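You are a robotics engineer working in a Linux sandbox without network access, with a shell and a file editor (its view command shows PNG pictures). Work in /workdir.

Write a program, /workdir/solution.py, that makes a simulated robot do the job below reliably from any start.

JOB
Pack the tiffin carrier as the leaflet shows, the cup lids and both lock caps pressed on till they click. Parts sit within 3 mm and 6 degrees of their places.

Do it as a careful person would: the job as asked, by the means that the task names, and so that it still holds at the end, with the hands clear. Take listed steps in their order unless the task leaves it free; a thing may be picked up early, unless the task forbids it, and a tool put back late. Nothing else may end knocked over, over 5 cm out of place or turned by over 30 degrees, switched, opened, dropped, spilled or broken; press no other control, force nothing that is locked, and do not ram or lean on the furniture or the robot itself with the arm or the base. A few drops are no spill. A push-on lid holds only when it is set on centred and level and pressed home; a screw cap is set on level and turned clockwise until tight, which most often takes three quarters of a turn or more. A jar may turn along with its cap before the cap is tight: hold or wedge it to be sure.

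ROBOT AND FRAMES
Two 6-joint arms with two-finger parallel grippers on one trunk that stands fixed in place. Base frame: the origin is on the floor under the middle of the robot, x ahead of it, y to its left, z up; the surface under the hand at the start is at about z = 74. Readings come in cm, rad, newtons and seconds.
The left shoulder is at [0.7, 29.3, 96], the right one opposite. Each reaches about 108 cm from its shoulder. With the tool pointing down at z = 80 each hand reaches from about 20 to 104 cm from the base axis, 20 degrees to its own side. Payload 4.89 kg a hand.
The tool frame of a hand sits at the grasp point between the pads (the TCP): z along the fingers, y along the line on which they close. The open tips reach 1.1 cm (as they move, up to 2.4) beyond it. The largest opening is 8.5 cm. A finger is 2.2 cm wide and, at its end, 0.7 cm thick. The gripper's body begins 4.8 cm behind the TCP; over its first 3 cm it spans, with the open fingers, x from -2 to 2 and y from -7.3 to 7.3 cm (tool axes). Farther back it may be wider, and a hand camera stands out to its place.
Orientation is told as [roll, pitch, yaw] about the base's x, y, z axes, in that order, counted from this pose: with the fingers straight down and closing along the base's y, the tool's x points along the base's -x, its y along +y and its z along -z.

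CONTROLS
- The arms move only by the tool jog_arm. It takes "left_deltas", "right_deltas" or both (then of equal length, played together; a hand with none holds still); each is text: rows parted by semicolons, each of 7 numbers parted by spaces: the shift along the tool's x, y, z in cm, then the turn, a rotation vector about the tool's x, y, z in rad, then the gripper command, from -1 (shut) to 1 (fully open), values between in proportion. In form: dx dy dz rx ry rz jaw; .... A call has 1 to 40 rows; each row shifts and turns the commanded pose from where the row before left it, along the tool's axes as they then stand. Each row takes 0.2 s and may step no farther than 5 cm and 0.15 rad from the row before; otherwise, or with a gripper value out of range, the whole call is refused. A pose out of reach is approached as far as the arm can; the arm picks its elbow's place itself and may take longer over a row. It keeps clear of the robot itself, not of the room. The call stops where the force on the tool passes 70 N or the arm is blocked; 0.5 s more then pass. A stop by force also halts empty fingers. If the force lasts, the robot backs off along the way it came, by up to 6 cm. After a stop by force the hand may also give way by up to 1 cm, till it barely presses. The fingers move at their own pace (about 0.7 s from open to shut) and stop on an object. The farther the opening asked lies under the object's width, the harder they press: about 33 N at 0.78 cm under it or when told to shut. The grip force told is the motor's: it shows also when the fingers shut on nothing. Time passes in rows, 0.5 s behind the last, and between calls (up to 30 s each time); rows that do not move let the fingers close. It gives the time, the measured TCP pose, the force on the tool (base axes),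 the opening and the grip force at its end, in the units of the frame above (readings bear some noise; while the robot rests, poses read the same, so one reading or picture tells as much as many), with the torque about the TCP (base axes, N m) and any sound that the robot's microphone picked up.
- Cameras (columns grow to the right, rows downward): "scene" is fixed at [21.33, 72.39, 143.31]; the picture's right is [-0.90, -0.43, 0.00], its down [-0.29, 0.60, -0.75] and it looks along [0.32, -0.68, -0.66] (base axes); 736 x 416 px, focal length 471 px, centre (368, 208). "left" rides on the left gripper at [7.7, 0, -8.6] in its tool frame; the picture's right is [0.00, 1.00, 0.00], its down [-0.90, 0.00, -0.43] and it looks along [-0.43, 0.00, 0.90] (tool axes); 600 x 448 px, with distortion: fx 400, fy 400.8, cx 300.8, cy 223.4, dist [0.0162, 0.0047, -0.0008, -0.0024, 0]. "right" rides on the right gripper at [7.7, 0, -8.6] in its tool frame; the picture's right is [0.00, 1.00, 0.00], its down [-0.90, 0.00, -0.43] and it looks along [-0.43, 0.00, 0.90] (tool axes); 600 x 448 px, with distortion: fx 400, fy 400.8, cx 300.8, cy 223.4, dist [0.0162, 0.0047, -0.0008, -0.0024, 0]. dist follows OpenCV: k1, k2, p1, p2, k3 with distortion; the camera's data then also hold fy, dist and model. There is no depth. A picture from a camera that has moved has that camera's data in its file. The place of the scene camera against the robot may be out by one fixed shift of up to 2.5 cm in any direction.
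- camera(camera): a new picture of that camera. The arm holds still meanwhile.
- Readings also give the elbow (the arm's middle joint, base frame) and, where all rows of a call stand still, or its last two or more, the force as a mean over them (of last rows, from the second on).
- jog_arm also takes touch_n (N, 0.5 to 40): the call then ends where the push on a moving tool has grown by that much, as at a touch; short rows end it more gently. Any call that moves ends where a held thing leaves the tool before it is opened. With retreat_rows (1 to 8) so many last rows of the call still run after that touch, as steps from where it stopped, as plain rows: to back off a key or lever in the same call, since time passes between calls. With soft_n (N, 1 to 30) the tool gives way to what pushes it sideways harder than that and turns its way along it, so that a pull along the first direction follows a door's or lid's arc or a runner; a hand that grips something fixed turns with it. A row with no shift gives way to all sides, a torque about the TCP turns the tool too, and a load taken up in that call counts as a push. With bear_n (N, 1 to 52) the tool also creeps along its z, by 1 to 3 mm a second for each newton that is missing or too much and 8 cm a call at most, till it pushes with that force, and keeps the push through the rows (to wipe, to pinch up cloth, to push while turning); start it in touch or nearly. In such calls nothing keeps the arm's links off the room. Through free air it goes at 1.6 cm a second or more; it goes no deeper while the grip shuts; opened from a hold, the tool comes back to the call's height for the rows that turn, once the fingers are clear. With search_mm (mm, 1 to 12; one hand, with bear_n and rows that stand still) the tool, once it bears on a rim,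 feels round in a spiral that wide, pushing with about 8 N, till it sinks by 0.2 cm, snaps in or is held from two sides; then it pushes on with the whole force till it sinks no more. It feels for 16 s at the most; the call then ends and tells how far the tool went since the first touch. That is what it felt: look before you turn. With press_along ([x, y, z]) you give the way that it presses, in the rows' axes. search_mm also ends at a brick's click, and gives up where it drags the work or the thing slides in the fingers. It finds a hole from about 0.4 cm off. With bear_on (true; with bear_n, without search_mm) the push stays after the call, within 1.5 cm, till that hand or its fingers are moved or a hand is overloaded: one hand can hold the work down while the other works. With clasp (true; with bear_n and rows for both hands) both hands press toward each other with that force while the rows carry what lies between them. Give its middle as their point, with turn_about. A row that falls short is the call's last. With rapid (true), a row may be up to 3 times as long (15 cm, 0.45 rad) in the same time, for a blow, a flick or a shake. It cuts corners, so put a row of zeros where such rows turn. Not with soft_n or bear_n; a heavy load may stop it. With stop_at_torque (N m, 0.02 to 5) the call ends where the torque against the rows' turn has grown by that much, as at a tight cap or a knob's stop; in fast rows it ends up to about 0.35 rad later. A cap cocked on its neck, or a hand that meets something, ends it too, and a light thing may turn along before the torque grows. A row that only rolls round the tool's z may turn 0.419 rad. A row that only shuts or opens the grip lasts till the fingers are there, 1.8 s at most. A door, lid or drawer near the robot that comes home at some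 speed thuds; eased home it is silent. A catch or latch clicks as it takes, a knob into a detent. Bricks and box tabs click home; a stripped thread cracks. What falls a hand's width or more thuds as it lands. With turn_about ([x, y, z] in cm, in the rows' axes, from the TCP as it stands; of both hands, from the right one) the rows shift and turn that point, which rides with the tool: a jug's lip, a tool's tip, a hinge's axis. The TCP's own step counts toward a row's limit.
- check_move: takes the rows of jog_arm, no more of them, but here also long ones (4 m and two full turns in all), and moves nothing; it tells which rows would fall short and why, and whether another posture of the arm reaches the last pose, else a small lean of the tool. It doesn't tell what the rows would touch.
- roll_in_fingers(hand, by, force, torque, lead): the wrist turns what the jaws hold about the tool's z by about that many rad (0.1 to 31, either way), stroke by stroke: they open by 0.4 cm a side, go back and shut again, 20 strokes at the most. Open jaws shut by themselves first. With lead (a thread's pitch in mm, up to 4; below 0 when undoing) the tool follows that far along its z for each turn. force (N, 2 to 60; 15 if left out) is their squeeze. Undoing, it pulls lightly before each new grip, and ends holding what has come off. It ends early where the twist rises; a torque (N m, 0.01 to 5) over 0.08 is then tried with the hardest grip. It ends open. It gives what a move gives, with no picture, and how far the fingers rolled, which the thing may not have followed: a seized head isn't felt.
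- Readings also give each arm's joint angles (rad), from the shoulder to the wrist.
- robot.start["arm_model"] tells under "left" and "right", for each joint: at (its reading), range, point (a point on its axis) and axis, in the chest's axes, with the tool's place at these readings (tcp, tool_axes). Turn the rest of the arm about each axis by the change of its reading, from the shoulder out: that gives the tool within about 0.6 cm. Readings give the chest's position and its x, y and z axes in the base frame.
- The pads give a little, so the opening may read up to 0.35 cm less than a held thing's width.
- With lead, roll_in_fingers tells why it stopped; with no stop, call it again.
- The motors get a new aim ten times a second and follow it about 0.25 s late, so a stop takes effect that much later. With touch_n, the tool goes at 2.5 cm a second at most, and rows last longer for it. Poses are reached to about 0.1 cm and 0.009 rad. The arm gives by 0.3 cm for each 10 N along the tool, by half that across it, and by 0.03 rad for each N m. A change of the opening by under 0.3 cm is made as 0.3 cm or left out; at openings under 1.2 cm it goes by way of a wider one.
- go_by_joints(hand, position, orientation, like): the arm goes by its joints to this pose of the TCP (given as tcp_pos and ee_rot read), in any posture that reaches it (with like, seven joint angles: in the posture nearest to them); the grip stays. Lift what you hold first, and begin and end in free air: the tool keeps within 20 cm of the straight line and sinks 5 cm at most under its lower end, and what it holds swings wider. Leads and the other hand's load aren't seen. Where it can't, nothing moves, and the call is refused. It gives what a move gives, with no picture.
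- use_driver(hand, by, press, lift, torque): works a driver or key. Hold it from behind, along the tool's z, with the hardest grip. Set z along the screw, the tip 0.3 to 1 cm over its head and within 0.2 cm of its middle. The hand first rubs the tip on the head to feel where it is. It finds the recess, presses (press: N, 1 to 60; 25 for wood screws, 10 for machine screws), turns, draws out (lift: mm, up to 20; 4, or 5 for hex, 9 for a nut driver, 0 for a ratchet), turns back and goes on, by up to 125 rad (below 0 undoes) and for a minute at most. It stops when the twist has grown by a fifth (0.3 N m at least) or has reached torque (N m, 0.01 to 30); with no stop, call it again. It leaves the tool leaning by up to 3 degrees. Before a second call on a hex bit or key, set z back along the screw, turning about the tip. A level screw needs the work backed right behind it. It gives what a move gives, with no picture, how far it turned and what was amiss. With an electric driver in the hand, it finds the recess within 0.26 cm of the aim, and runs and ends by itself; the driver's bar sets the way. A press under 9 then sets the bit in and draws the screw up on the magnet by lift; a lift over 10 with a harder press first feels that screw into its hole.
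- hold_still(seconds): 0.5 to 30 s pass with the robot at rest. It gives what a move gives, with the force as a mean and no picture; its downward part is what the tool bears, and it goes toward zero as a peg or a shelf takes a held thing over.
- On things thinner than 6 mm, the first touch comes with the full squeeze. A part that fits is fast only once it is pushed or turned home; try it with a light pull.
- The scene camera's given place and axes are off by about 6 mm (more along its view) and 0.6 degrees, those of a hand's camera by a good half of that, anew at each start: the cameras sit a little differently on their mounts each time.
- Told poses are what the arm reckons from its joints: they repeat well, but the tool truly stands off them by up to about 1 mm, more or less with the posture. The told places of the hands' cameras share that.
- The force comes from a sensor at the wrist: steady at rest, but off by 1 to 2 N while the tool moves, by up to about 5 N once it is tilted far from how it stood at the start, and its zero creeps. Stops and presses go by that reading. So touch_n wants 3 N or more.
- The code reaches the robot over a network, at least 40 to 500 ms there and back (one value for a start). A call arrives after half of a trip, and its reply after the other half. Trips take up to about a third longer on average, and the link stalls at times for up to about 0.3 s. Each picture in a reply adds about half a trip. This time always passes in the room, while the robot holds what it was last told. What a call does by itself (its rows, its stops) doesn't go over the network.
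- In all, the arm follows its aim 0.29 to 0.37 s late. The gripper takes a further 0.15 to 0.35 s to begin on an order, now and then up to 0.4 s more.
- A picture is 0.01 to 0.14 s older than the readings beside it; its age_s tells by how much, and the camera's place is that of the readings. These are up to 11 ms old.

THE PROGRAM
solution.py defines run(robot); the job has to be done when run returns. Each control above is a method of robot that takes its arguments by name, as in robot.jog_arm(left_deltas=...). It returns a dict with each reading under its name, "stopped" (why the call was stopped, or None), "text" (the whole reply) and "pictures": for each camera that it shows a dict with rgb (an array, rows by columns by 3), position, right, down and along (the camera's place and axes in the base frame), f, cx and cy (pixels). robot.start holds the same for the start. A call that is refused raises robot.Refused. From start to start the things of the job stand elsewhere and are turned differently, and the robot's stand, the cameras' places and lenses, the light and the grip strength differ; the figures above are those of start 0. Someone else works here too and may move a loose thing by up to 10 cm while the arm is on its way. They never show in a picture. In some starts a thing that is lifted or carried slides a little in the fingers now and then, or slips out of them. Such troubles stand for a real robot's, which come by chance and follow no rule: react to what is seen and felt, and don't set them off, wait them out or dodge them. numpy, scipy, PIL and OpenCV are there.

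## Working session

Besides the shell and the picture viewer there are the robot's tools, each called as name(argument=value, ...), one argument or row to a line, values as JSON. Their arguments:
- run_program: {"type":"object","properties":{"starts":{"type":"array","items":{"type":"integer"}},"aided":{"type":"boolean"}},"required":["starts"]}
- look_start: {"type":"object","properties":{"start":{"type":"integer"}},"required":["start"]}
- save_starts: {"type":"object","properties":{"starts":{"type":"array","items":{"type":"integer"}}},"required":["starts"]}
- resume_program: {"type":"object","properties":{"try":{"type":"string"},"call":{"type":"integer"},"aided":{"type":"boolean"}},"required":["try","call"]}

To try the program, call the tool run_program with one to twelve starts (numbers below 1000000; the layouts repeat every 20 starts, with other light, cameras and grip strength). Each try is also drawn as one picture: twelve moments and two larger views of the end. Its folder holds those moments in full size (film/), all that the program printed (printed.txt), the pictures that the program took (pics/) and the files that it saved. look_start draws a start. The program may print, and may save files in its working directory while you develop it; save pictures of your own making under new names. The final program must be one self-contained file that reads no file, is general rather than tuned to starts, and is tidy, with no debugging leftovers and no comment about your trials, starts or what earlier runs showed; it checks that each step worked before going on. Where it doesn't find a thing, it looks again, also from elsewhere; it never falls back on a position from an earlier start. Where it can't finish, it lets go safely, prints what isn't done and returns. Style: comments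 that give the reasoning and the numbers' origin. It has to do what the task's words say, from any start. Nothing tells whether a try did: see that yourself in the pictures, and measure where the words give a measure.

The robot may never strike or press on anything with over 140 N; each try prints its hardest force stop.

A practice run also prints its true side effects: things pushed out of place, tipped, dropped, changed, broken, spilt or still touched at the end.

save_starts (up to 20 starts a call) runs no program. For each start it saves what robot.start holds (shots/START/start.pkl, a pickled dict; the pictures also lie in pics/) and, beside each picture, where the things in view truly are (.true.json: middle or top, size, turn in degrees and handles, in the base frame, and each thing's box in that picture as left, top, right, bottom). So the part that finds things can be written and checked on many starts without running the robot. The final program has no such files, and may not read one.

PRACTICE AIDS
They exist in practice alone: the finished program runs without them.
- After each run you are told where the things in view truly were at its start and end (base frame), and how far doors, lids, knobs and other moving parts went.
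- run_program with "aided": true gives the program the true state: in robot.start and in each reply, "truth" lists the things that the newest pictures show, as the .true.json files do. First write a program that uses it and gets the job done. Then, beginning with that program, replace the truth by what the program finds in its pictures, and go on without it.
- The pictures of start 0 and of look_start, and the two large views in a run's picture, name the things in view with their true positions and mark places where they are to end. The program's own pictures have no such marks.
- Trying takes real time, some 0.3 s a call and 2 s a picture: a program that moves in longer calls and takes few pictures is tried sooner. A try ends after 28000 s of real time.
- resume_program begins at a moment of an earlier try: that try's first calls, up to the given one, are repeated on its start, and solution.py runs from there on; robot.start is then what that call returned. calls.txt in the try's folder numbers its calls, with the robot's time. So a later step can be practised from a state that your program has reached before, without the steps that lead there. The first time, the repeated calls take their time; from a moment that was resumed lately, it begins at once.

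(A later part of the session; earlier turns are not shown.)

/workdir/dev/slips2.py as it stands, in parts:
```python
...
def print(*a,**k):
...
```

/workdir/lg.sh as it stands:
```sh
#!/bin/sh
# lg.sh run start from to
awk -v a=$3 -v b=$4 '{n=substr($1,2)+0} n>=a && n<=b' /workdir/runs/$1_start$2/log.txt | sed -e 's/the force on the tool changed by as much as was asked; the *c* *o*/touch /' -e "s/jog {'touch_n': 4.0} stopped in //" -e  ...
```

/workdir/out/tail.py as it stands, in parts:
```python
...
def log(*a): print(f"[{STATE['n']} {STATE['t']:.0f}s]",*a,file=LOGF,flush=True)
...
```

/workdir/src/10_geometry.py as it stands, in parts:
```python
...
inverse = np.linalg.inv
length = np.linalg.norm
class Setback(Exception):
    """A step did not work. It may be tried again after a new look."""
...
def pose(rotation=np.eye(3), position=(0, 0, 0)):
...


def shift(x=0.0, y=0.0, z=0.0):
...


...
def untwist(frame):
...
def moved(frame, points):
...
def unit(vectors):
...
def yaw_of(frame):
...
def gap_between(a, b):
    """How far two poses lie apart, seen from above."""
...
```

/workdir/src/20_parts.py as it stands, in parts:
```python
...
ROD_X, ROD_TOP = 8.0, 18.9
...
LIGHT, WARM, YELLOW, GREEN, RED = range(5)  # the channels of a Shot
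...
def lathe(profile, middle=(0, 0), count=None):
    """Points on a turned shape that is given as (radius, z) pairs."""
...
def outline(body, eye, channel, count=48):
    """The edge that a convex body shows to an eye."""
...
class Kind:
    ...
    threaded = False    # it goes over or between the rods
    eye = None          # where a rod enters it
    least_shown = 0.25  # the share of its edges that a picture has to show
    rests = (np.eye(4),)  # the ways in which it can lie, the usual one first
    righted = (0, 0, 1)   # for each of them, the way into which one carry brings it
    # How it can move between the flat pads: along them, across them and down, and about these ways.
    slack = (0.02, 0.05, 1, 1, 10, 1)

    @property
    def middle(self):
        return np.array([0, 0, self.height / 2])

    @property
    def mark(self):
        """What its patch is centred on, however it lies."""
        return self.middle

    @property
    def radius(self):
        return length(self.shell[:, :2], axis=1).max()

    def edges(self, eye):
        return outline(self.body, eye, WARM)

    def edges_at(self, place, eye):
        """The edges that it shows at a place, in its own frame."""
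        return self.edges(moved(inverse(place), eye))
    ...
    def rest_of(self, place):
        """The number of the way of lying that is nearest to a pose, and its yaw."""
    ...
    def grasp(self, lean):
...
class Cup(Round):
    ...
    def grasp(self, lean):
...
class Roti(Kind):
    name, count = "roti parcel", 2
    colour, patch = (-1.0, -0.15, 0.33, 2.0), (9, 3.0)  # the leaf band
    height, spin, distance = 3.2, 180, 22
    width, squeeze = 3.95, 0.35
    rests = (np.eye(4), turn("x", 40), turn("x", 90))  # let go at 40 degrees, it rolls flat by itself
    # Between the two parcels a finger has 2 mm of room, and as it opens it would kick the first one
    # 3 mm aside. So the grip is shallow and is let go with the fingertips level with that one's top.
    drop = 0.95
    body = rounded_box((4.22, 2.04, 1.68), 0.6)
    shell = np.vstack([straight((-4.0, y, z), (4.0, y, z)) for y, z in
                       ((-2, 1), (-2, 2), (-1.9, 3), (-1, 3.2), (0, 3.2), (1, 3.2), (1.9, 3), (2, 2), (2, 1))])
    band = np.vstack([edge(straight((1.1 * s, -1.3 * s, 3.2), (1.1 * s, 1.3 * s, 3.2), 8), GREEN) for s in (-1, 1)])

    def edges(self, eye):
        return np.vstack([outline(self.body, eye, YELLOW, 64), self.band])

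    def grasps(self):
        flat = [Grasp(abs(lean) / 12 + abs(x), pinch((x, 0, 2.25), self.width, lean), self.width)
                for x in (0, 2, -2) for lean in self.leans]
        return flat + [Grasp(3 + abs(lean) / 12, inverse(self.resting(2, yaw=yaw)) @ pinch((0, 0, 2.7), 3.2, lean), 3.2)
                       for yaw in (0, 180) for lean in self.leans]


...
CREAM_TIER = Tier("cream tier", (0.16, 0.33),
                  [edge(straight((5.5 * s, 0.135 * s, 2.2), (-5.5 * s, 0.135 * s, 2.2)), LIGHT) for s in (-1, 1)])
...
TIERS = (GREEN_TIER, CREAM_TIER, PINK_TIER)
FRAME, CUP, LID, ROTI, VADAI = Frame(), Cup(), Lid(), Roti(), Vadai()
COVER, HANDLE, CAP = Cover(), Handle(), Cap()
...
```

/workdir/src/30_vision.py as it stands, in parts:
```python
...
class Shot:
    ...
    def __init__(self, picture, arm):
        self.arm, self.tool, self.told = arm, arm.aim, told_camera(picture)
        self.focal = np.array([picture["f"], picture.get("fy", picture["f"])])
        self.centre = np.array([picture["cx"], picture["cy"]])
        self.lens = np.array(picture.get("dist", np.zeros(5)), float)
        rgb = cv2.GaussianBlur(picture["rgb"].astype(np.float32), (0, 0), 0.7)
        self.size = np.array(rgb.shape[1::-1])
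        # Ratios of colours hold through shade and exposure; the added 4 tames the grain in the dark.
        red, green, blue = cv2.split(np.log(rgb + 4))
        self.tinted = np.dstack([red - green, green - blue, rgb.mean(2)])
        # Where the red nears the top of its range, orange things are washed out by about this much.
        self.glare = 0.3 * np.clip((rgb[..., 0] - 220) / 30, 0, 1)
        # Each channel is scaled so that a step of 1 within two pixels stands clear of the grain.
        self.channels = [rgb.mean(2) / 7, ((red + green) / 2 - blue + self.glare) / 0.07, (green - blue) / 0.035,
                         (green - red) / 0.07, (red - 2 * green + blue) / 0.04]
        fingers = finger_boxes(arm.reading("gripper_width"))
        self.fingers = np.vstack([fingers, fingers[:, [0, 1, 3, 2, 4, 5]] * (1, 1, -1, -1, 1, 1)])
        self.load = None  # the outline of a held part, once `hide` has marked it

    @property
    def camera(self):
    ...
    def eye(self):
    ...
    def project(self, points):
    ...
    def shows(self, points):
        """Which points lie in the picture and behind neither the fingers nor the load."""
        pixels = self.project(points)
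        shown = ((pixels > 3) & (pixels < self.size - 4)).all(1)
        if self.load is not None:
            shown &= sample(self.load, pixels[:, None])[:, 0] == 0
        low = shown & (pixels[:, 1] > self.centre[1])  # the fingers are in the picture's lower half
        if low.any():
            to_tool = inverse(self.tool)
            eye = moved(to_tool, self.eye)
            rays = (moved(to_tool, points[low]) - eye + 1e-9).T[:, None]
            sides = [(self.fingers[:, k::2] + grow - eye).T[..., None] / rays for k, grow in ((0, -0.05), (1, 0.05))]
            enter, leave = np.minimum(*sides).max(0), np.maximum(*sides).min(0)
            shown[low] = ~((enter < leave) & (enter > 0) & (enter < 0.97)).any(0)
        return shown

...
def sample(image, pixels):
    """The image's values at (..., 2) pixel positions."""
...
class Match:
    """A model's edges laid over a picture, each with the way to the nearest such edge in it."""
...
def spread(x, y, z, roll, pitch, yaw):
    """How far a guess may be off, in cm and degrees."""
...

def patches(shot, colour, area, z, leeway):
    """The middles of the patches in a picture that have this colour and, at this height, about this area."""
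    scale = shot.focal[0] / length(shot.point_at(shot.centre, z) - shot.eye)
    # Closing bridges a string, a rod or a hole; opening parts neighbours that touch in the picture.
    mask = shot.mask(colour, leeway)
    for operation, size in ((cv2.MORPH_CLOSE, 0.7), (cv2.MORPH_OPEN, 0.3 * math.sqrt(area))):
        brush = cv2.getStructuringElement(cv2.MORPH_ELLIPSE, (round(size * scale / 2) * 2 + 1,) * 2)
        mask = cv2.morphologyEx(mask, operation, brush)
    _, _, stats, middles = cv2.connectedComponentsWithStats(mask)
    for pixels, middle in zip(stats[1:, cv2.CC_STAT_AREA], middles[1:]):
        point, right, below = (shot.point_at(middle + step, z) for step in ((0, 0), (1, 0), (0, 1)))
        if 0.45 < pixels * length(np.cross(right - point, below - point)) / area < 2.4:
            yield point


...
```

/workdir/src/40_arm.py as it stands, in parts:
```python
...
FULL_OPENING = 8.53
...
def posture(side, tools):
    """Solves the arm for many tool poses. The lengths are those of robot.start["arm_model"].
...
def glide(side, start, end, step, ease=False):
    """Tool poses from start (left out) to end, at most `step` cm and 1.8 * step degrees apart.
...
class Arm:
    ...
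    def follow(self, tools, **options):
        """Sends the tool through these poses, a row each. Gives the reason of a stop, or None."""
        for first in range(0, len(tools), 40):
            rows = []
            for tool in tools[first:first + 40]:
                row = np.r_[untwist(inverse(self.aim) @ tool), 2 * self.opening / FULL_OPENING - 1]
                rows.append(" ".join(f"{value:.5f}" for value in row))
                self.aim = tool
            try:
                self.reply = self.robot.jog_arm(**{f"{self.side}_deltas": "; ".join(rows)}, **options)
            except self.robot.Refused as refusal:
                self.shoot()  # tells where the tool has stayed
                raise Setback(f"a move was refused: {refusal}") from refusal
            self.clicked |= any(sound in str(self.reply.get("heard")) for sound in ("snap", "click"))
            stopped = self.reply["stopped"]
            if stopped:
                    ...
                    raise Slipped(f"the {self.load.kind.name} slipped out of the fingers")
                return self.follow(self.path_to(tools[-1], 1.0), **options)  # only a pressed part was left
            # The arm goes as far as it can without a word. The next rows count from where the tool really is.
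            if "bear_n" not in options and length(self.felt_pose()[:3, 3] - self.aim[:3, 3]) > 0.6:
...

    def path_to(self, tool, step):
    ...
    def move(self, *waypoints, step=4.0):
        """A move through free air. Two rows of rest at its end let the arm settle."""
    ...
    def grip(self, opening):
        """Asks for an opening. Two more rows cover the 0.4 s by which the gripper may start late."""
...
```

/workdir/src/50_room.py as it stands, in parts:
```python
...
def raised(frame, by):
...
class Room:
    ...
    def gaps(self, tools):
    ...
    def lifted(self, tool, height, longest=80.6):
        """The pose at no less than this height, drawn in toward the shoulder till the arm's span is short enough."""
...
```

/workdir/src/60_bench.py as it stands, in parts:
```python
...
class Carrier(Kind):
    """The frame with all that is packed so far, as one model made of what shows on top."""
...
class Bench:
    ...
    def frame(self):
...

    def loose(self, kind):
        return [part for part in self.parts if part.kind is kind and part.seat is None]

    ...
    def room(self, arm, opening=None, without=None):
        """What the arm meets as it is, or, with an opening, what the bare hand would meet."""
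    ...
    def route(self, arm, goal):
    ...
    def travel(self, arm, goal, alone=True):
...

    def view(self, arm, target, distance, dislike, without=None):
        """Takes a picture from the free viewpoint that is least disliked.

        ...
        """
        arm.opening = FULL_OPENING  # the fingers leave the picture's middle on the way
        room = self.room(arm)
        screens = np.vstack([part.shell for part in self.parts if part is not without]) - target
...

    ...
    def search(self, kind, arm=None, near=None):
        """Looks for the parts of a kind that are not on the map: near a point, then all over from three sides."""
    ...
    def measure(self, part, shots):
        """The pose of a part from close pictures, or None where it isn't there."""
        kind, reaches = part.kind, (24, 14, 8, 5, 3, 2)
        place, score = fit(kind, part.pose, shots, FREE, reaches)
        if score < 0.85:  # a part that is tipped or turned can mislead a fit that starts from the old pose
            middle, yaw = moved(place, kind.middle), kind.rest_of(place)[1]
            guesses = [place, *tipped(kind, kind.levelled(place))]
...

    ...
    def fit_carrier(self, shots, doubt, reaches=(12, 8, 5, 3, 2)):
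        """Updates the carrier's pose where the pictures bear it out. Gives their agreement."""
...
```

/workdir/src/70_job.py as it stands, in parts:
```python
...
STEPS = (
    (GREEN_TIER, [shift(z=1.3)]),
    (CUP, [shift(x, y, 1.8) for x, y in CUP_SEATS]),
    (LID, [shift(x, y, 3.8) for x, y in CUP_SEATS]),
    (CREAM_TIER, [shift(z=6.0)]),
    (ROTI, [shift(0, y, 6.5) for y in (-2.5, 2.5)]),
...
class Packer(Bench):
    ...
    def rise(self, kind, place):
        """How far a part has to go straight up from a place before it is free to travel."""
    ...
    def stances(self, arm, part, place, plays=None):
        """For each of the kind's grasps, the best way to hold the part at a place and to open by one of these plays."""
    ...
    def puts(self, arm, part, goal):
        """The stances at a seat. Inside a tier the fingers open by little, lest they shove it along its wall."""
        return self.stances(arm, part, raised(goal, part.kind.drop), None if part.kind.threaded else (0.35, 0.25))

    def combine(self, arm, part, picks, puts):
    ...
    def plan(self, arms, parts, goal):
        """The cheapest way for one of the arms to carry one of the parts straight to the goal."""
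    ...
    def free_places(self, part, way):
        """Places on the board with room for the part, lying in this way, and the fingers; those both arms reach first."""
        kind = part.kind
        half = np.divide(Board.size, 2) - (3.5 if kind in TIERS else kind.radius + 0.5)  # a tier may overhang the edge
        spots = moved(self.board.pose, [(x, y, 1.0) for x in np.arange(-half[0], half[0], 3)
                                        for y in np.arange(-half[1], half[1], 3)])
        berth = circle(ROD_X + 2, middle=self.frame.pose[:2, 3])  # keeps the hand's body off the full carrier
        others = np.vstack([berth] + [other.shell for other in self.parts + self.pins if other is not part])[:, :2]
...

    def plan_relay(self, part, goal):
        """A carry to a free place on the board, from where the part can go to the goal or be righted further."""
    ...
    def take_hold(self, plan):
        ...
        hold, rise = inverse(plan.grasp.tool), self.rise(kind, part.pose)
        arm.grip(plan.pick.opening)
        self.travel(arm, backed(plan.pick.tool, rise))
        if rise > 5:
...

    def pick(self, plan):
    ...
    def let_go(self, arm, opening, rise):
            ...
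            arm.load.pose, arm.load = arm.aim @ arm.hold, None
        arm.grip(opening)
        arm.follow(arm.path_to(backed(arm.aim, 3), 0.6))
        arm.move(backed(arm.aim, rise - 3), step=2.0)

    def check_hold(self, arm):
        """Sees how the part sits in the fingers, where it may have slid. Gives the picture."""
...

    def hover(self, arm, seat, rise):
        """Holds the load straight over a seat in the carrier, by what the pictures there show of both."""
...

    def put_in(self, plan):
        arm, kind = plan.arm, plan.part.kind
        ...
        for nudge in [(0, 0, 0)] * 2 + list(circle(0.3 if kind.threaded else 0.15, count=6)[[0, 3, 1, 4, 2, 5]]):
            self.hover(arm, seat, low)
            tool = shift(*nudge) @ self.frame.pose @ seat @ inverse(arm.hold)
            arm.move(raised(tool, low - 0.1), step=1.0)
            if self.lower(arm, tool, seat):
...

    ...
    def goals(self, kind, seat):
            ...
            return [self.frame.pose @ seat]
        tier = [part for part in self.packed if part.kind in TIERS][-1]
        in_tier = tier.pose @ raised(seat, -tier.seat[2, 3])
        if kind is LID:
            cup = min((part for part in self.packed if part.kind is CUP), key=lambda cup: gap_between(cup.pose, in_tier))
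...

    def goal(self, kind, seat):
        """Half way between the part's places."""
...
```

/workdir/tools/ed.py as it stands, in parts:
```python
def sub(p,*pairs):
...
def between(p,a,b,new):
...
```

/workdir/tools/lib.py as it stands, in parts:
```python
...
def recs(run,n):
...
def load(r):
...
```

View /workdir/out/m1.png

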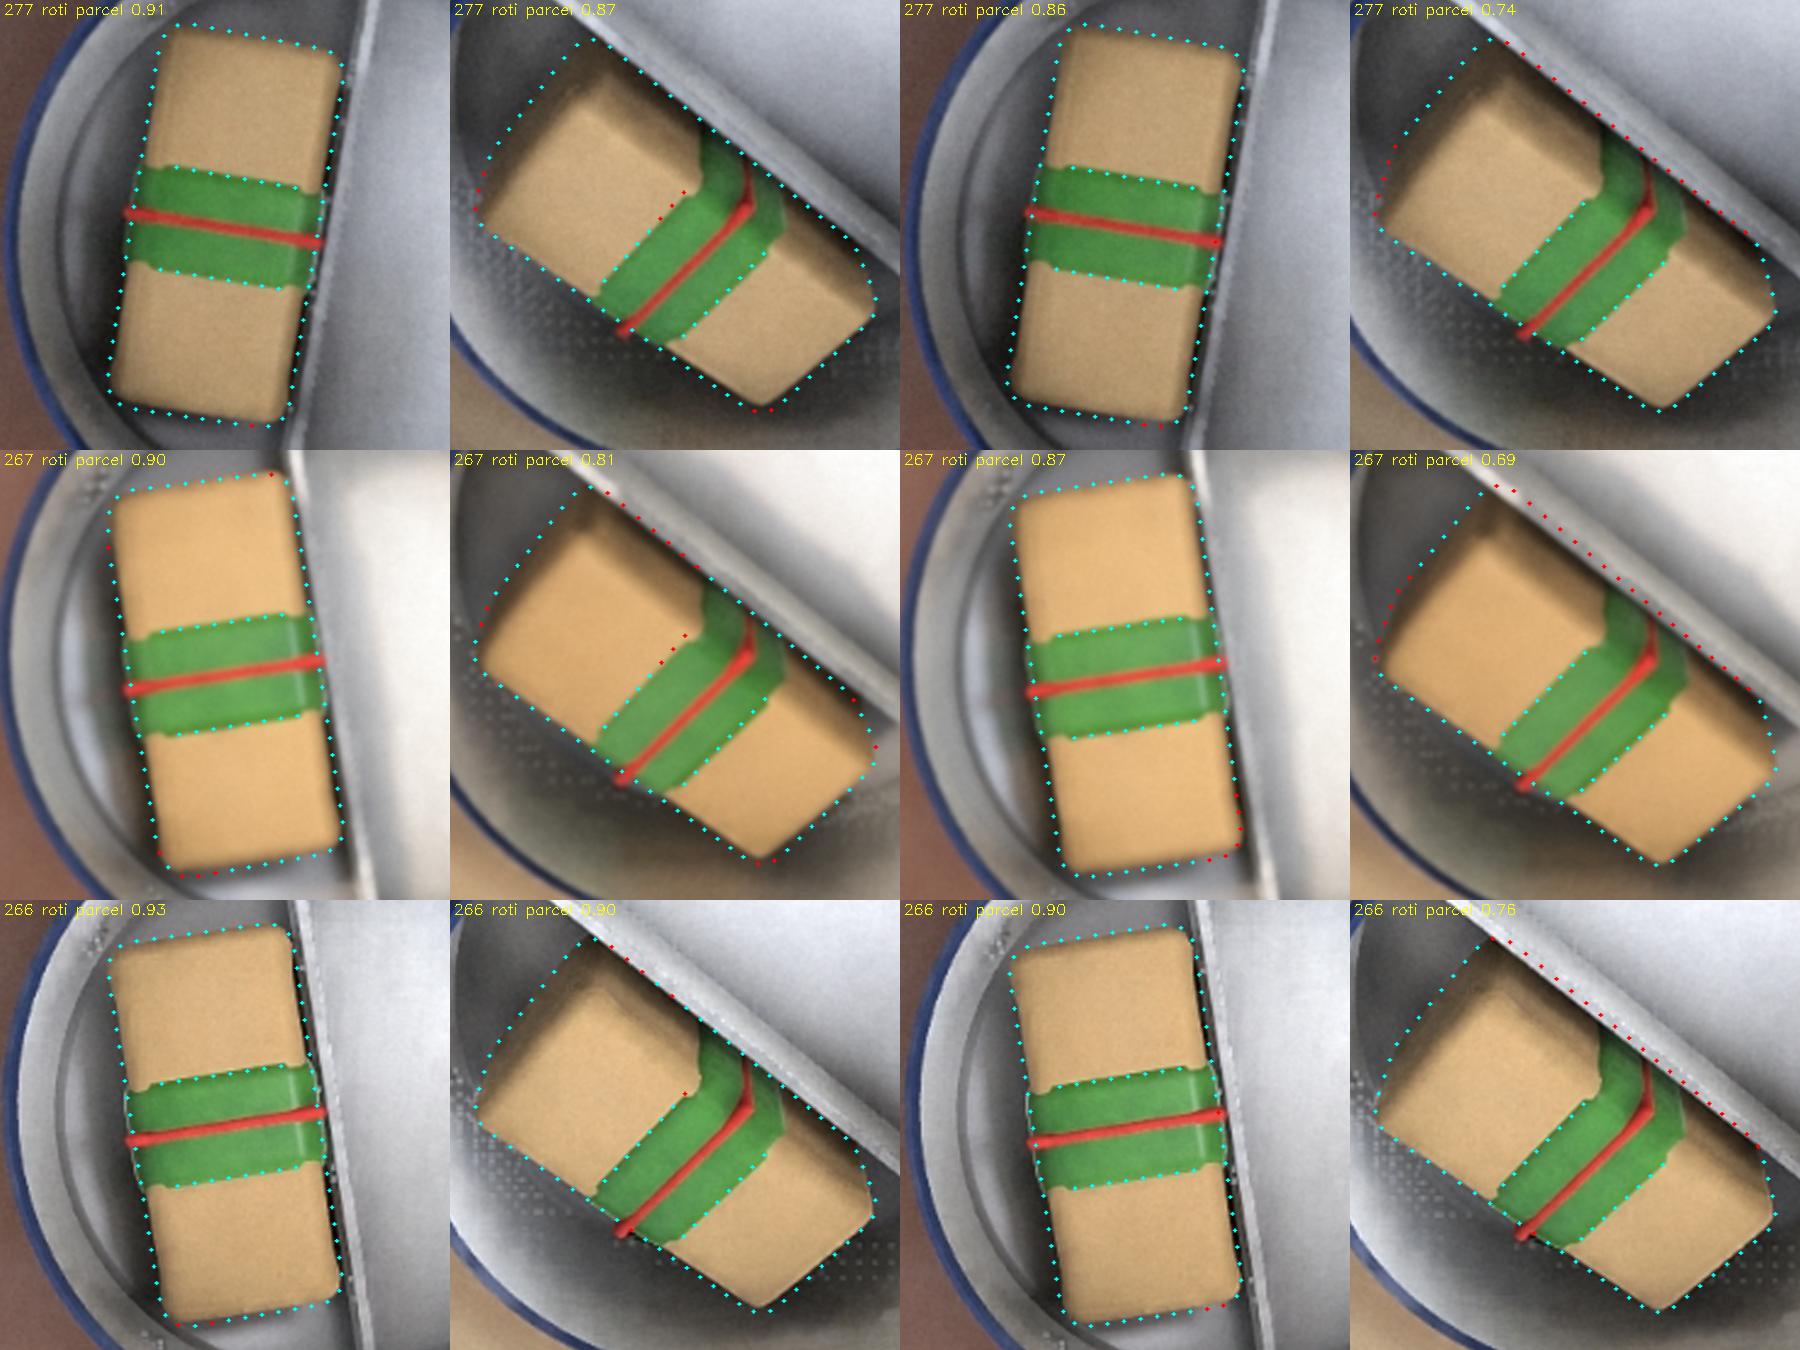

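```bash
cd /workdir; export OMP_NUM_THREADS=1 OPENBLAS_NUM_THREADS=1; cat > tools/v6.py <<'E'
import re,glob,sys,numpy as np
np.set_printoptions(suppress=True,precision=2,linewidth=200)
for run in sys.argv[2:]:
  rows=[]
  for f in sorted(glob.glob(f'runs/{run}_start*/log.txt')):
    cur=None;kind=''
    for l in open(f):
        if 'ATTEMPT' in l: kind=l;cur=None
        if sys.argv[1] not in kind: continue
        m=re.search(r'carry (\w+) cost ([\d.]+).*lean (\d+),(\d+) to \[(.*)\]',l)
        if m: cur=dict(f=f[14:17],side=m[1],lean=int(m[4]),to=np.array(m[5].split(),float),seat='-2.5' in kind,d=np.zeros(3));continue
        if cur is None: continue
        m=re.search(r'carrier sc.* d \[(.*?)\]',l)
        if m and 'm' not in cur: cur['d']+=np.array(m[1].split(),float)
        m=re.search(r'measure.*? \[(.*?)\] sc ([\d.]+) tilt (\d+)',l)
        if m and 'm' not in cur: cur['m']=np.array(m[1].split(),float);cur['tilt']=int(m[3])
        m=re.search(r'sits (\w+) \[(.*?)\]',l)
        if m and cur['to'][2]>76.5 and cur['tilt']<3: cur['s']=np.array(m[2].split(),float);rows.append(cur);cur=None
  for first in(True,False):
    r=[x for x in rows if x['seat']==first]
    if r: s=np.array([x['s'] for x in r]);print(run,'first' if first else 'second',len(r),'mean',s.mean(0),'sd',s.std(0))
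  if run=='041':
    for x in rows: print(x['f'],x['side'],x['lean'],x['to'][:2],x['s'][:2],(x['m']-x['to']-x['d'])[:2])
E
python3 tools/v6.py roti 024 034 035 041
```

```text
024 first 11 mean [ 0.01  0.01 -0.01] sd [0.06 0.04 0.02]
024 second 11 mean [ 0.04 -0.02 -0.03] sd [0.07 0.05 0.03]
034 first 12 mean [-0.   -0.01 -0.  ] sd [0.04 0.03 0.02]
034 second 12 mean [ 0.02 -0.01 -0.03] sd [0.04 0.05 0.03]
035 first 10 mean [-0.03 -0.01 -0.01] sd [0.05 0.05 0.04]
035 second 9 mean [-0.01 -0.05 -0.04] sd [0.06 0.04 0.03]
041 first 10 mean [-0.07  0.02 -0.01] sd [0.1  0.06 0.05]
041 second 12 mean [-0.04 -0.03 -0.05] sd [0.07 0.08 0.02]
261 left 6 [72.03 -4.55] [-0.05 -0.01] [-0.  0.]
261 left 0 [67.02 -4.6 ] [-0.03 -0.12] [0.08 0.07]
262 right 6 [82.83 -5.38] [-0.12 -0.02] [0.08 0.02]
262 right 0 [ 82.3  -10.34] [-0.14  0.05] [ 0.09 -0.05]
263 right 0 [ 83.2  -10.19] [0.01 0.02] [-0.1  -0.03]
263 right 0 [ 82.22 -15.07] [0.06 0.08] [-0.12 -0.09]
264 left 6 [77.98 -3.54] [-0.11 -0.02] [ 0.09 -0.01]
264 right 0 [77.03 -8.52] [0.   0.09] [-0.   -0.08]
265 left 6 [72.63  3.48] [ 0.11 -0.05] [0.   0.08]
265 left 0 [67.63  3.36] [ 0.04 -0.14] [0.07 0.  ]
266 left 0 [77.13  5.5 ] [ 0.01 -0.07] [0.04 0.04]
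267 right 0 [72.52 -3.91] [ 0.01 -0.04] [0.01 0.02]
268 right 0 [77.03 -9.61] [-0.04 -0.07] [ 0.04 -0.01]
269 left 6 [75.68 10.9 ] [-0.15 -0.02] [-0.1  0. ]
269 left 0 [75.74 15.92] [-0.18  0.08] [-0.09  0.07]
270 left 6 [66.17 -9.98] [0.08 0.03] [-0.07  0.07]
270 left 0 [ 61.15 -10.03] [-0.08 -0.15] [ 0.1 -0.1]
276 left 18 [87.06  5.49] [-0.12  0.08] [-0.01 -0.07]
276 left 0 [82.03  5.45] [-0.11 -0.01] [ 0.06 -0.02]
277 left 12 [83.33  9.92] [-0.23  0.12] [-0.05 -0.23]
277 left 12 [83.39  9.91] [-0.17  0.1 ] [-0.13 -0.17]
277 left 0 [78.4   9.93] [-0.02 -0.08] [0.03 0.04]
```

```bash
cd /workdir; ls bak; grep -n -A3 "class Roti" bak/src_035/20_parts.py 2>/dev/null | head -3; awk '/^class Roti/{f=1} /^class Vadai/{f=0} f' runs/035_start231/solution.py | grep -n "drop\|pinch((x"; cat tools/ed.py; ./lg.sh 041 266 249 266 200
```

```text
src_019
src_020
src_024
src_031
src_033
src_035
src_041
298:class Roti(Kind):
299-    name, count = "roti parcel", 2
300-    colour, patch = (-1.0, -0.15, 0.33, 2.0), (9, 3.0)  # the leaf band
9:    drop = 0.35
19:        flat = [Grasp(abs(lean) / 12 + abs(x), pinch((x, 0, 2.25), self.width, lean), self.width)
def sub(p,*pairs):
    p='/workdir/src/'+[f for f in __import__('os').listdir('/workdir/src') if f.startswith(str(p))][0]
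    s=open(p).read()
    for a,b in pairs:
        assert s.count(a)==1,(p,a,s.count(a))
        s=s.replace(a,b)
    open(p,'w').write(s)
def between(p,a,b,new):
    p='/workdir/src/'+[f for f in __import__('os').listdir('/workdir/src') if f.startswith(str(p))][0]
    s=open(p).read();i=s.index(a);j=s.index(b,i);open(p,'w').write(s[:i]+new+s[j:])
[249 661s] measure roti parcel [82.21 5.42 83.13] sc 0.90 tilt 6 err[0.21 0.12 0.03] tilt 6/0 dyaw 0.2
[249 661s] carrier sc 0.87 n 295 d [0.02 0.02 0.02] -0.0 err[0.13 0.06 0.11] tilt 0/0 dyaw -0.2
[249 661s] sits False [-0.13 -0.08 -0.03]
[249 661s] carry left cost 13.1 g3.0 pick 5.7/4.85 put 4.4/4.45 lean 14,12 to [82.13 5.51 82.51]
[257 683s] picked w 4.04 gf 18.4
[258 692s] unload
[258 692s] put_down
[260 700s] hold [-0.04 -0.02 0.13][-0. -0. 0.1] sc 0.65 was err[0.13 -0.08 0.14] tilt 6/2 dyaw -0.5 now err[0.12 -0.08 0.01] tilt 6/2 dyaw -0.5
[262 709s] row 36 (left: touch tcp [81.99, 6.74, 86.15] F [0.2, -0.3, 0.9] w 4.04
[262 709s] left 0.32
[265 716s] ! carry the left arm was stopped: it fell short
[265 716s] ! attempt the left arm was stopped: it fell short
[265 716s] ATTEMPT roti parcel [0. -2.5 6.5]
[265 716s] find_carrier
```

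```bash
cd /workdir; export OMP_NUM_THREADS=1 OPENBLAS_NUM_THREADS=1; grep -E "^ *(25[5-9]|260)\b" runs/041_start266/calls.txt | cut -c1-300; grep -l "fell short" runs/0[2-4]*/log.txt; cat > /tmp/a.py <<'E'
exec(open('tools/lib.py').read())
R=recs('041',266)
for r in R:
    if 250<r['n']<262:
        T=r['told']@inverse(r['mount']);print(r['n'],r['where'][-3:],T[:3,3],T[:3,2],yaw_of(T),[x for x in posture('left',T[None])[:3]])
E
python3 /tmp/a.py
```

```text
255 677.4 s jog_arm
256 679.1 s jog_arm
257 683.4 s jog_arm
258 692.1 s jog_arm
259 700.0 s jog_arm
260 700.1 s camera
runs/033_start211/log.txt
runs/035_start223/log.txt
runs/041_start266/log.txt
253 ['g', 'pick', 'take_hold'] [81.44  6.96 90.96] [ 0.1   0.23 -0.97] 90.12359451200699 [array([74.59]), array([1.24]), array([-0.35])]
260 ['put_down', 'g', 'check_hold'] [81.96  6.79 98.4 ] [ 0.1   0.23 -0.97] 90.77308050456759 [array([77.4]), array([1.23]), array([-0.35])]
```

```bash
cd /workdir; export OMP_NUM_THREADS=1 OPENBLAS_NUM_THREADS=1; cat > /tmp/a.py <<'E'
exec(open('tools/lib.py').read())
R=recs('041',266);r=[r for r in R if r['n']==253][0];s=load(r);b=s.bench;arm=b.arms[0]
p=max(b.loose(ROTI),key=lambda p:p.middle[2]);goal=b.goal(ROTI,shift(0,-2.5,6.5));pl=b.plan([arm],[p],goal);print(pl.cost,pl.pick.cost,pl.put.cost)
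for T in (pl.pick.tool,raised(pl.pick.tool,12.4),pl.put.tool,raised(pl.put.tool,5.5),raised(pl.put.tool,12)): print(T[:3,3],T[:3,2],round(yaw_of(T)),posture('left',T[None])[:3])
arm.load,arm.hold,arm.opening=p,inverse(pl.grasp.tool),3.6
arm.aim=raised(pl.pick.tool,b.rise(ROTI,p.pose));g=raised(pl.put.tool,5.5)
rt=b.route(arm,g)
tools=np.vstack([glide('left',a,c,3,True) for a,c in zip([arm.aim]+rt,rt)]);sp,ro,be,_=posture('left',tools);print(len(rt),len(tools),sp.max(),ro.min(),ro.max())
E
python3 /tmp/a.py; grep -B6 "! attempt.*fell short" runs/033_start211/log.txt runs/035_start223/log.txt | cut -c1-200
```

```text
13.06184888968752 5.6880420121718505 4.373806877515669
[81.94  6.9  85.98] [ 0.1   0.23 -0.97] 90 (array([74.01]), array([1.23]), array([-0.34]))
[81.94  6.9  98.38] [ 0.1   0.23 -0.97] 90 (array([77.19]), array([1.23]), array([-0.34]))
[82.12  3.97 86.94] [-0.   -0.21 -0.98] -90 (array([73.28]), array([-1.82]), array([-0.25]))
[82.12  3.97 92.44] [-0.   -0.21 -0.98] -90 (array([74.53]), array([-1.82]), array([-0.25]))
[82.12  3.97 98.94] [-0.   -0.21 -0.98] -90 (array([76.5]), array([-1.82]), array([-0.25]))
5 55 77.19659257933141 -1.8189009774452187 1.2324203554195323
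runs/033_start211/log.txt-[224 716s]   picked w 4.84 gf 17.5
runs/033_start211/log.txt-[224 716s]   put_down
runs/033_start211/log.txt-[226 717s]   hold [-0.   -0.02 -0.01][-0.  0. -0.] sc 0.51 was err[-0.11 -0.11  0.03] tilt 85/84 now err[-0.09 -0.11  0.04] tilt 85/84
runs/033_start211/log.txt-[228 723s]    jog {'touch_n': 4.0} stopped in row 19 (right hand): the force on the tool changed by as much as was asked; the None tcp [61.49, 8.59, 78.8] F [0.2, 0.7, 1.1] w
runs/033_start211/log.txt-[228 723s]    left 0.32
runs/033_start211/log.txt-[231 728s] ATTEMPT dhal cup [0.   3.29 1.8 ]
runs/033_start211/log.txt:[232 736s]   ! attempt the right arm was stopped: it fell short
--
runs/035_start223/log.txt-[80 245s]   measure green tier [ 82.74 -12.26  78.86] sc 0.91 tilt 0 err[-0.06  0.04 -0.04] tilt 0/0 dyaw 0.6
runs/035_start223/log.txt-[80 245s]   sits True [-0.03 -0.13  0.02]
runs/035_start223/log.txt-[84 259s]   rods sc 0.26 off [0.04 0.02] -0.1 true [0.1 0.1]
runs/035_start223/log.txt-[84 259s] ATTEMPT dhal cup [ 0.   -3.29  1.8 ]
runs/035_start223/log.txt-[84 259s]   find_carrier
runs/035_start223/log.txt-[85 268s]   ! find_carrier the left arm was stopped: it fell short
runs/035_start223/log.txt:[85 268s]   ! attempt the left arm was stopped: it fell short
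```

```bash
cd /workdir; export OMP_NUM_THREADS=1 OPENBLAS_NUM_THREADS=1; cat > /tmp/a.py <<'E'
exec(open('tools/lib.py').read())
R=recs('041',262)
for r in R:
  if r['n'] in (655,659,663):
    s=load(r);b=s.bench
    cap=[p for p in b.loose(CAP) if p.middle[2]>90][0];print(cap.pose[:3,0],CAP.rest_of(cap.pose))
    goal=b.goal(CAP,STEPS[-1][1][0])
    print([(i,round(x.cost,1)) for i,x in enumerate(b.stances(b.arms[1],cap,cap.pose)) if x.cost<99])
    print([(i,round(x.cost,1)) for i,x in enumerate(b.puts(b.arms[1],cap,goal)) if x.cost<99])
    for way in(0,1):
        pl=next(b.free_places(cap,way));print(way,pl[:3,3],[(i,round(x.cost,1)) for i,x in enumerate(b.stances(b.arms[1],cap,pl)) if x.cost<99][:16])
    try: print(b.plan_relay(cap,goal).cost)
    except Setback as e: print(e)
E
python3 /tmp/a.py | sed 's/np.float64//g' | cut -c1-250
```

```text
Still running in the background as job /tmp/bash_jobs.1000/95e4cad00898 (pid 15204).
```

```bash
cd /workdir; cat > /tmp/e.py <<'E'
exec(open('tools/ed.py').read())
sub(40,('''        for first in range(0, len(tools), 40):
            rows = []
            for tool in tools[first:first + 40]:
''','''        for first in range(0, len(tools), 38):
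            batch, rows = list(tools[first:first + 38]), []
            if first + 38 < len(tools):
                batch += [batch[-1]] * 2  # the arm catches up, or its lag would pass for falling short
            for tool in batch:
'''),
('''                return self.follow(self.path_to(tools[-1], 1.0), **options)  # only a pressed part was left
''','''                # Only a pressed part was left, so the move goes on from the row at which it stopped.
                row = first + np.argmin([gap_between(tool, self.aim) for tool in tools[first:first + 38]])
                return self.follow(self.path_to(tools[row], 1.0) + list(tools[row + 1:]), **options)
'''))
sub(20,('''    def edges(self, eye):
        inner = self.fittings[:, :3]  # these show only through the mouth
        at_rim = inner + (eye - inner) * ((5.2 - inner[:, 2]) / (eye[2] - inner[:, 2]))[:, None]
        return np.vstack([self.rim, self.eyes, self.fittings[length(at_rim[:, :2], axis=1) < 6.4]])
''','''    def hides(self, points, eye):
        """Which points inside it lie behind its wall, or behind the cream tier's divider."""
        def sight_lines(z):
            return points + (eye - points) * ((z - points[:, 2]) / (eye[2] - points[:, 2]))[:, None]

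        inside = (points[:, 2] < 5) & (length(points[:, :2], axis=1) < 6.6)
        low_beside = (self is CREAM_TIER) & (points[:, 2] < 2.3) & (abs(points[:, 1]) > 0.2)
        return (inside & (length(sight_lines(5.2)[:, :2], axis=1) > 6.4)
                | inside & low_beside & (sight_lines(2.3)[:, 1] * np.sign(points[:, 1]) < 0.2))

    def edges(self, eye):
        return np.vstack([self.rim, self.eyes, self.fittings[~self.hides(self.fittings[:, :3], eye)]])
'''),
('''    # Between the two parcels a finger has 2 mm of room, and as it opens it would kick the first one
    # 3 mm aside. So the grip is shallow and is let go with the fingertips level with that one's top.
    drop = 0.95
''','''    drop = 0.35
    # Between the two parcels a finger has 2 mm of room, and as it opens it would kick the other one
    # 3 mm aside. So the grip is shallow and is let go with the fingertips level with that one's top.
    drop_beside_twin = 0.95
'''))
sub(30,('''        self.load = None  # the outline of a held part, once `hide` has marked it
''','''        self.load = None  # the outline of a held part, once `hide` has marked it
        self.tier = None  # the tier that is being filled
'''),
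('''        """Which points lie in the picture and behind neither the fingers nor the load."""
''','''        """Which points lie in the picture and are hidden by neither the fingers, the load nor the open tier."""
'''),
('''        low = shown & (pixels[:, 1] > self.centre[1])''','''        if self.tier is not None:
            to_tier = inverse(self.tier.pose)
            shown &= ~self.tier.kind.hides(moved(to_tier, points), moved(to_tier, self.eye))
        low = shown & (pixels[:, 1] > self.centre[1])'''),
('''def patches(shot,''','''def rod_tip_offset(shot, tip):
    """How far a rod's tip stands from where it is expected, across the line of sight. None if it isn't clear.

    The steel is lighter than some things behind it and darker than others, so any step along its outline counts.
    """
    sight = unit(tip - shot.eye)
    right = unit(np.cross(sight, (0, 0, 1)))
    edges = outline(tip + lathe([(0.3, -1.3), (0.3, -0.36), (0.12, 0)], count=32), shot.eye, LIGHT, 40)
    edges = edges[edges[:, 2] > tip[2] - 1]  # lower down, the handle's sleeve is behind it
    offsets = np.array([a * right + b * np.cross(right, sight)
                        for a in np.linspace(-0.3, 0.3, 31) for b in np.linspace(-0.24, 0.24, 25)])
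    image, across = np.dstack([shot.channels[k] for k in (LIGHT, WARM, GREEN)]), unit(np.cross(edges[:, 3:6], sight))
    inner, outer = (sample(image, shot.project((offsets[:, None] + edges[:, :3] + side * across).reshape(-1, 3))
                           .reshape(len(offsets), -1, 2)) for side in (-0.035, 0.035))
    scores = (np.tanh(length(inner - outer, axis=2) / 3) * shot.shows(edges[:, :3])).mean(1)
    best = np.argmax(scores - length(offsets, axis=1) ** 2 / 2)
    # From above, the sleeve's bore mimics it. From the side, stray edges score up to 0.73.
    return offsets[best] if scores[best] > 0.75 and sight[2] > -0.85 else None


def patches(shot,'''))
sub(60,('''    def view(self, arm, target, distance, dislike, without=None):''','''    def set_fingers(self, arm, opening):
        """Opens or shuts the empty hand, higher up if its fingers would meet something where it is."""
        if opening != arm.opening:
            rooms = [self.room(arm, width) for width in np.linspace(arm.opening, opening, 3)]
            column = np.array([rooms[0].lifted(raised(arm.aim, up), 0, 80.7) for up in range(0, 22, 3)])
            level = np.argmax(np.min([room.gaps(column) for room in rooms], axis=0) > 0.6)
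            if level:
                self.travel(arm, column[level])
            arm.grip(opening)

    def view(self, arm, target, distance, dislike, without=None):'''),
('''        arm.opening = FULL_OPENING  # the fingers leave the picture's middle on the way
''','''        self.set_fingers(arm, FULL_OPENING)  # out of the picture's middle
'''),
('''            arm.opening = FULL_OPENING
            for x, y, pitch''','''            self.set_fingers(arm, FULL_OPENING)
            for x, y, pitch'''),
('''        kind, reaches = part.kind, (24, 14, 8, 5, 3, 2)
''','''        kind, reaches = part.kind, (24, 14, 8, 5, 3, 2)
        for shot in shots:
            shot.tier = None if kind.threaded else self.top_tier
'''),
('''    def loose(self, kind):''','''    @property
    def top_tier(self):
        return next((part for part in self.packed[::-1] if part.kind in TIERS), None)

    def loose(self, kind):'''))
sub(70,('''        return self.stances(arm, part, raised(goal, part.kind.drop), None if part.kind.threaded else (0.35, 0.25))
''','''        kind = part.kind
        has_twin = kind is ROTI and any(other.kind is ROTI for other in self.packed)
        return self.stances(arm, part, raised(goal, kind.drop_beside_twin if has_twin else kind.drop),
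                            None if kind.threaded else (0.35, 0.25))
'''),
('''        arm.grip(plan.pick.opening)
        self.travel''','''        self.set_fingers(arm, plan.pick.opening)
        self.travel'''),
('''        arm.grip(opening)
        self.travel(arm, raised(tool, rise))''','''        self.set_fingers(arm, opening)
        self.travel(arm, raised(tool, rise))'''),
('''        tier = [part for part in self.packed if part.kind in TIERS][-1]
        in_tier = tier.pose @ raised(seat, -tier.seat[2, 3])
''','''        in_tier = self.top_tier.pose @ raised(seat, -self.top_tier.seat[2, 3])
'''),
('''            self.hover(arm, seat, low)
            tool = shift(*nudge) @ self.frame.pose @ seat @ inverse(arm.hold)
''','''            tool = shift(*nudge) @ self.hover(arm, seat, low) @ inverse(arm.hold)
'''))
between(70,'    def hover(self','    def put_in','''    def sight_seat(self, shot, kind, seat):
        """A seat's pose, by a picture that is taken over it with the load in the hand."""
        if kind is CAP:  # the handle has 2 mm of play on the rods, so it tells too little of the rod's tip
            offset = rod_tip_offset(shot, moved(self.frame.pose, (*moved(seat, CAP.middle)[:2], ROD_TOP)))
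            if offset is not None:
                return shift(*offset) @ self.frame.pose @ seat
        # A carrier that is elsewhere gives under 0.4. The cover may hide it altogether, and
        # then its place as measured before the pick has to do.
        if (self.fit_carrier([shot], spread(0.15, 0.15, 0, 0, 0, 0.7)) < 0.42
                and Match(shot, Carrier(self.packed), self.frame.pose, 3).enough_shown):
            raise Setback("the carrier is not seen under the hand")
        return self.frame.pose @ seat

    def hover(self, arm, seat, rise):
        """Holds the load straight over a seat, by what the pictures there show of both. Gives the seat's pose."""
        place = self.frame.pose @ seat
        for _ in range(3):
            tool = raised(place @ inverse(arm.hold), rise)
            if gap_between(tool, arm.aim) > 3:
                self.travel(arm, tool)
            else:
                arm.move(tool, step=1.5)
            place = self.sight_seat(self.check_hold(arm), arm.load.kind, seat)
            off = untwist(inverse(arm.aim) @ raised(place @ inverse(arm.hold), rise))
            if length(off[:3]) < 0.4 and length(off[3:]) < 0.06:
                break
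        return place

''')
E
python3 /tmp/e.py; cat src/10_geometry.py | head -95; cat /tmp/bash_jobs.1000/95e4cad00898/stdout
```

```text
import collections
import functools
import itertools
import math

import cv2
import numpy as np
from scipy.spatial import KDTree
from scipy.spatial.transform import Rotation

inverse = np.linalg.inv
length = np.linalg.norm


class Setback(Exception):
    """A step did not work. It may be tried again after a new look."""


class Slipped(Setback):
    """The part is no longer in the fingers."""


# ---------------------------------------------------------------------------- geometry

def pose(rotation=np.eye(3), position=(0, 0, 0)):
    result = np.eye(4)
    result[:3, :3], result[:3, 3] = rotation, position
    return result


def shift(x=0.0, y=0.0, z=0.0):
    return pose(position=(x, y, z))


def turn(axis, degrees):
    return twist(np.r_[0, 0, 0, math.radians(degrees) * np.eye(3)["xyz".index(axis)]])


def twist(step):
    """The pose for a shift (first three numbers) and a rotation vector (last three, rad)."""
    return pose(cv2.Rodrigues(np.array(step[3:6], float))[0], step[:3])


def untwist(frame):
    return np.r_[frame[:3, 3], Rotation.from_matrix(frame[:3, :3]).as_rotvec()]


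def moved(frame, points):
    return np.asarray(points, float) @ frame[:3, :3].T + frame[:3, 3]


def unit(vectors):
    return vectors / np.maximum(length(vectors, axis=-1, keepdims=True), 1e-9)


def angle_between(a, b):
    return math.degrees(math.atan2(length(np.cross(a, b)), np.dot(a, b)))


def tilt_of(frame):
    return angle_between(frame[:3, 2], (0, 0, 1))


def yaw_of(frame):
    return math.degrees(math.atan2(frame[1, 0], frame[0, 0]))


def upright(position, yaw=0.0):
    return shift(*position) @ turn("z", yaw)


def gap_between(a, b):
    """How far two poses lie apart, seen from above."""
    return length(a[:2, 3] - b[:2, 3])


def circle(radius, z=0.0, middle=(0, 0), count=None):
    """Points on a level circle, by default some 5 mm apart."""
    count = count or max(6, round(4 * math.pi * radius))
    angles = (np.arange(count) + 0.5) * 2 * math.pi / count
    return np.c_[middle[0] + radius * np.cos(angles), middle[1] + radius * np.sin(angles),
                 np.full(count, z)]


def box_corners(box):
    """The corners of a box that is given as (x0, x1, y0, y1, z0, z1)."""
    return np.array(list(itertools.product(box[0:2], box[2:4], box[4:6])), float)


DOWN = turn("y", 180)  # the tool with its fingers down, closing along the base's y
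[-0.13 -0.01  0.99] (1, 4.8367912445494685)
[(12, (3.0)), (13, (3.0))]
[(0, (4.8)), (1, (4.8)), (2, (4.0)), (3, (3.9)), (4, (5.9)), (5, (6.0)), (10, (0.2)), (11, (1.0))]
0 [66.4  -0.75 75.  ] [(8, (2.5)), (9, (3.3)), (14, (2.7)), (15, (3.5)), (16, (2.7)), (17, (3.5)), (19, (4.6)), (21, (4.5)), (22, (2.6)), (23, (3.4)), (24, (2.6)), (25, (3.4)), (26, (0.5)), (27, (3.0)), (28, (0.5)), (29, (1.3))]
1 [67.25 -0.75 76.05] [(10, (1.7)), (11, (1.7)), (12, (1.6)), (13, (1.6))]
no hand can bring the lock cap to its place
[-0.12  0.    0.99] (1, 16.033793305298254)
[(12, (3.1)), (13, (3.1))]
[(0, (4.8)), (1, (4.8)), (2, (4.0)), (3, (3.9)), (4, (5.9)), (5, (6.0)), (10, (0.2)), (11, (1.0))]
0 [66.4  -0.75 75.  ] [(8, (2.5)), (9, (3.3)), (14, (2.7)), (15, (3.5)), (16, (2.7)), (17, (3.5)), (19, (4.6)), (21, (4.5)), (22, (2.6)), (23, (3.4)), (24, (2.6)), (25, (3.4)), (26, (0.5)), (27, (3.0)), (28, (0.5)), (29, (1.3))]
1 [67.25 -0.75 76.05] [(10, (1.7)), (11, (1.7)), (12, (1.6)), (13, (1.6))]
no hand can bring the lock cap to its place
[-0.11 -0.01  0.99] (1, 12.146492696602813)
[(12, (3.1)), (13, (3.1))]
[(0, (4.8)), (1, (4.8)), (2, (4.0)), (3, (3.9)), (4, (5.9)), (5, (6.0)), (10, (0.2)), (11, (1.0))]
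0 [66.4  -0.75 75.  ] [(8, (2.5)), (9, (3.3)), (14, (2.7)), (15, (3.5)), (16, (2.7)), (17, (3.5)), (19, (4.6)), (21, (4.5)), (22, (2.6)), (23, (3.4)), (24, (2.6)), (25, (3.4)), (26, (0.5)), (27, (3.0)), (28, (0.5)), (29, (1.3))]
1 [67.25 -0.75 76.05] [(10, (1.7)), (11, (1.7)), (12, (1.6)), (13, (1.6))]
no hand can bring the lock cap to its place
```

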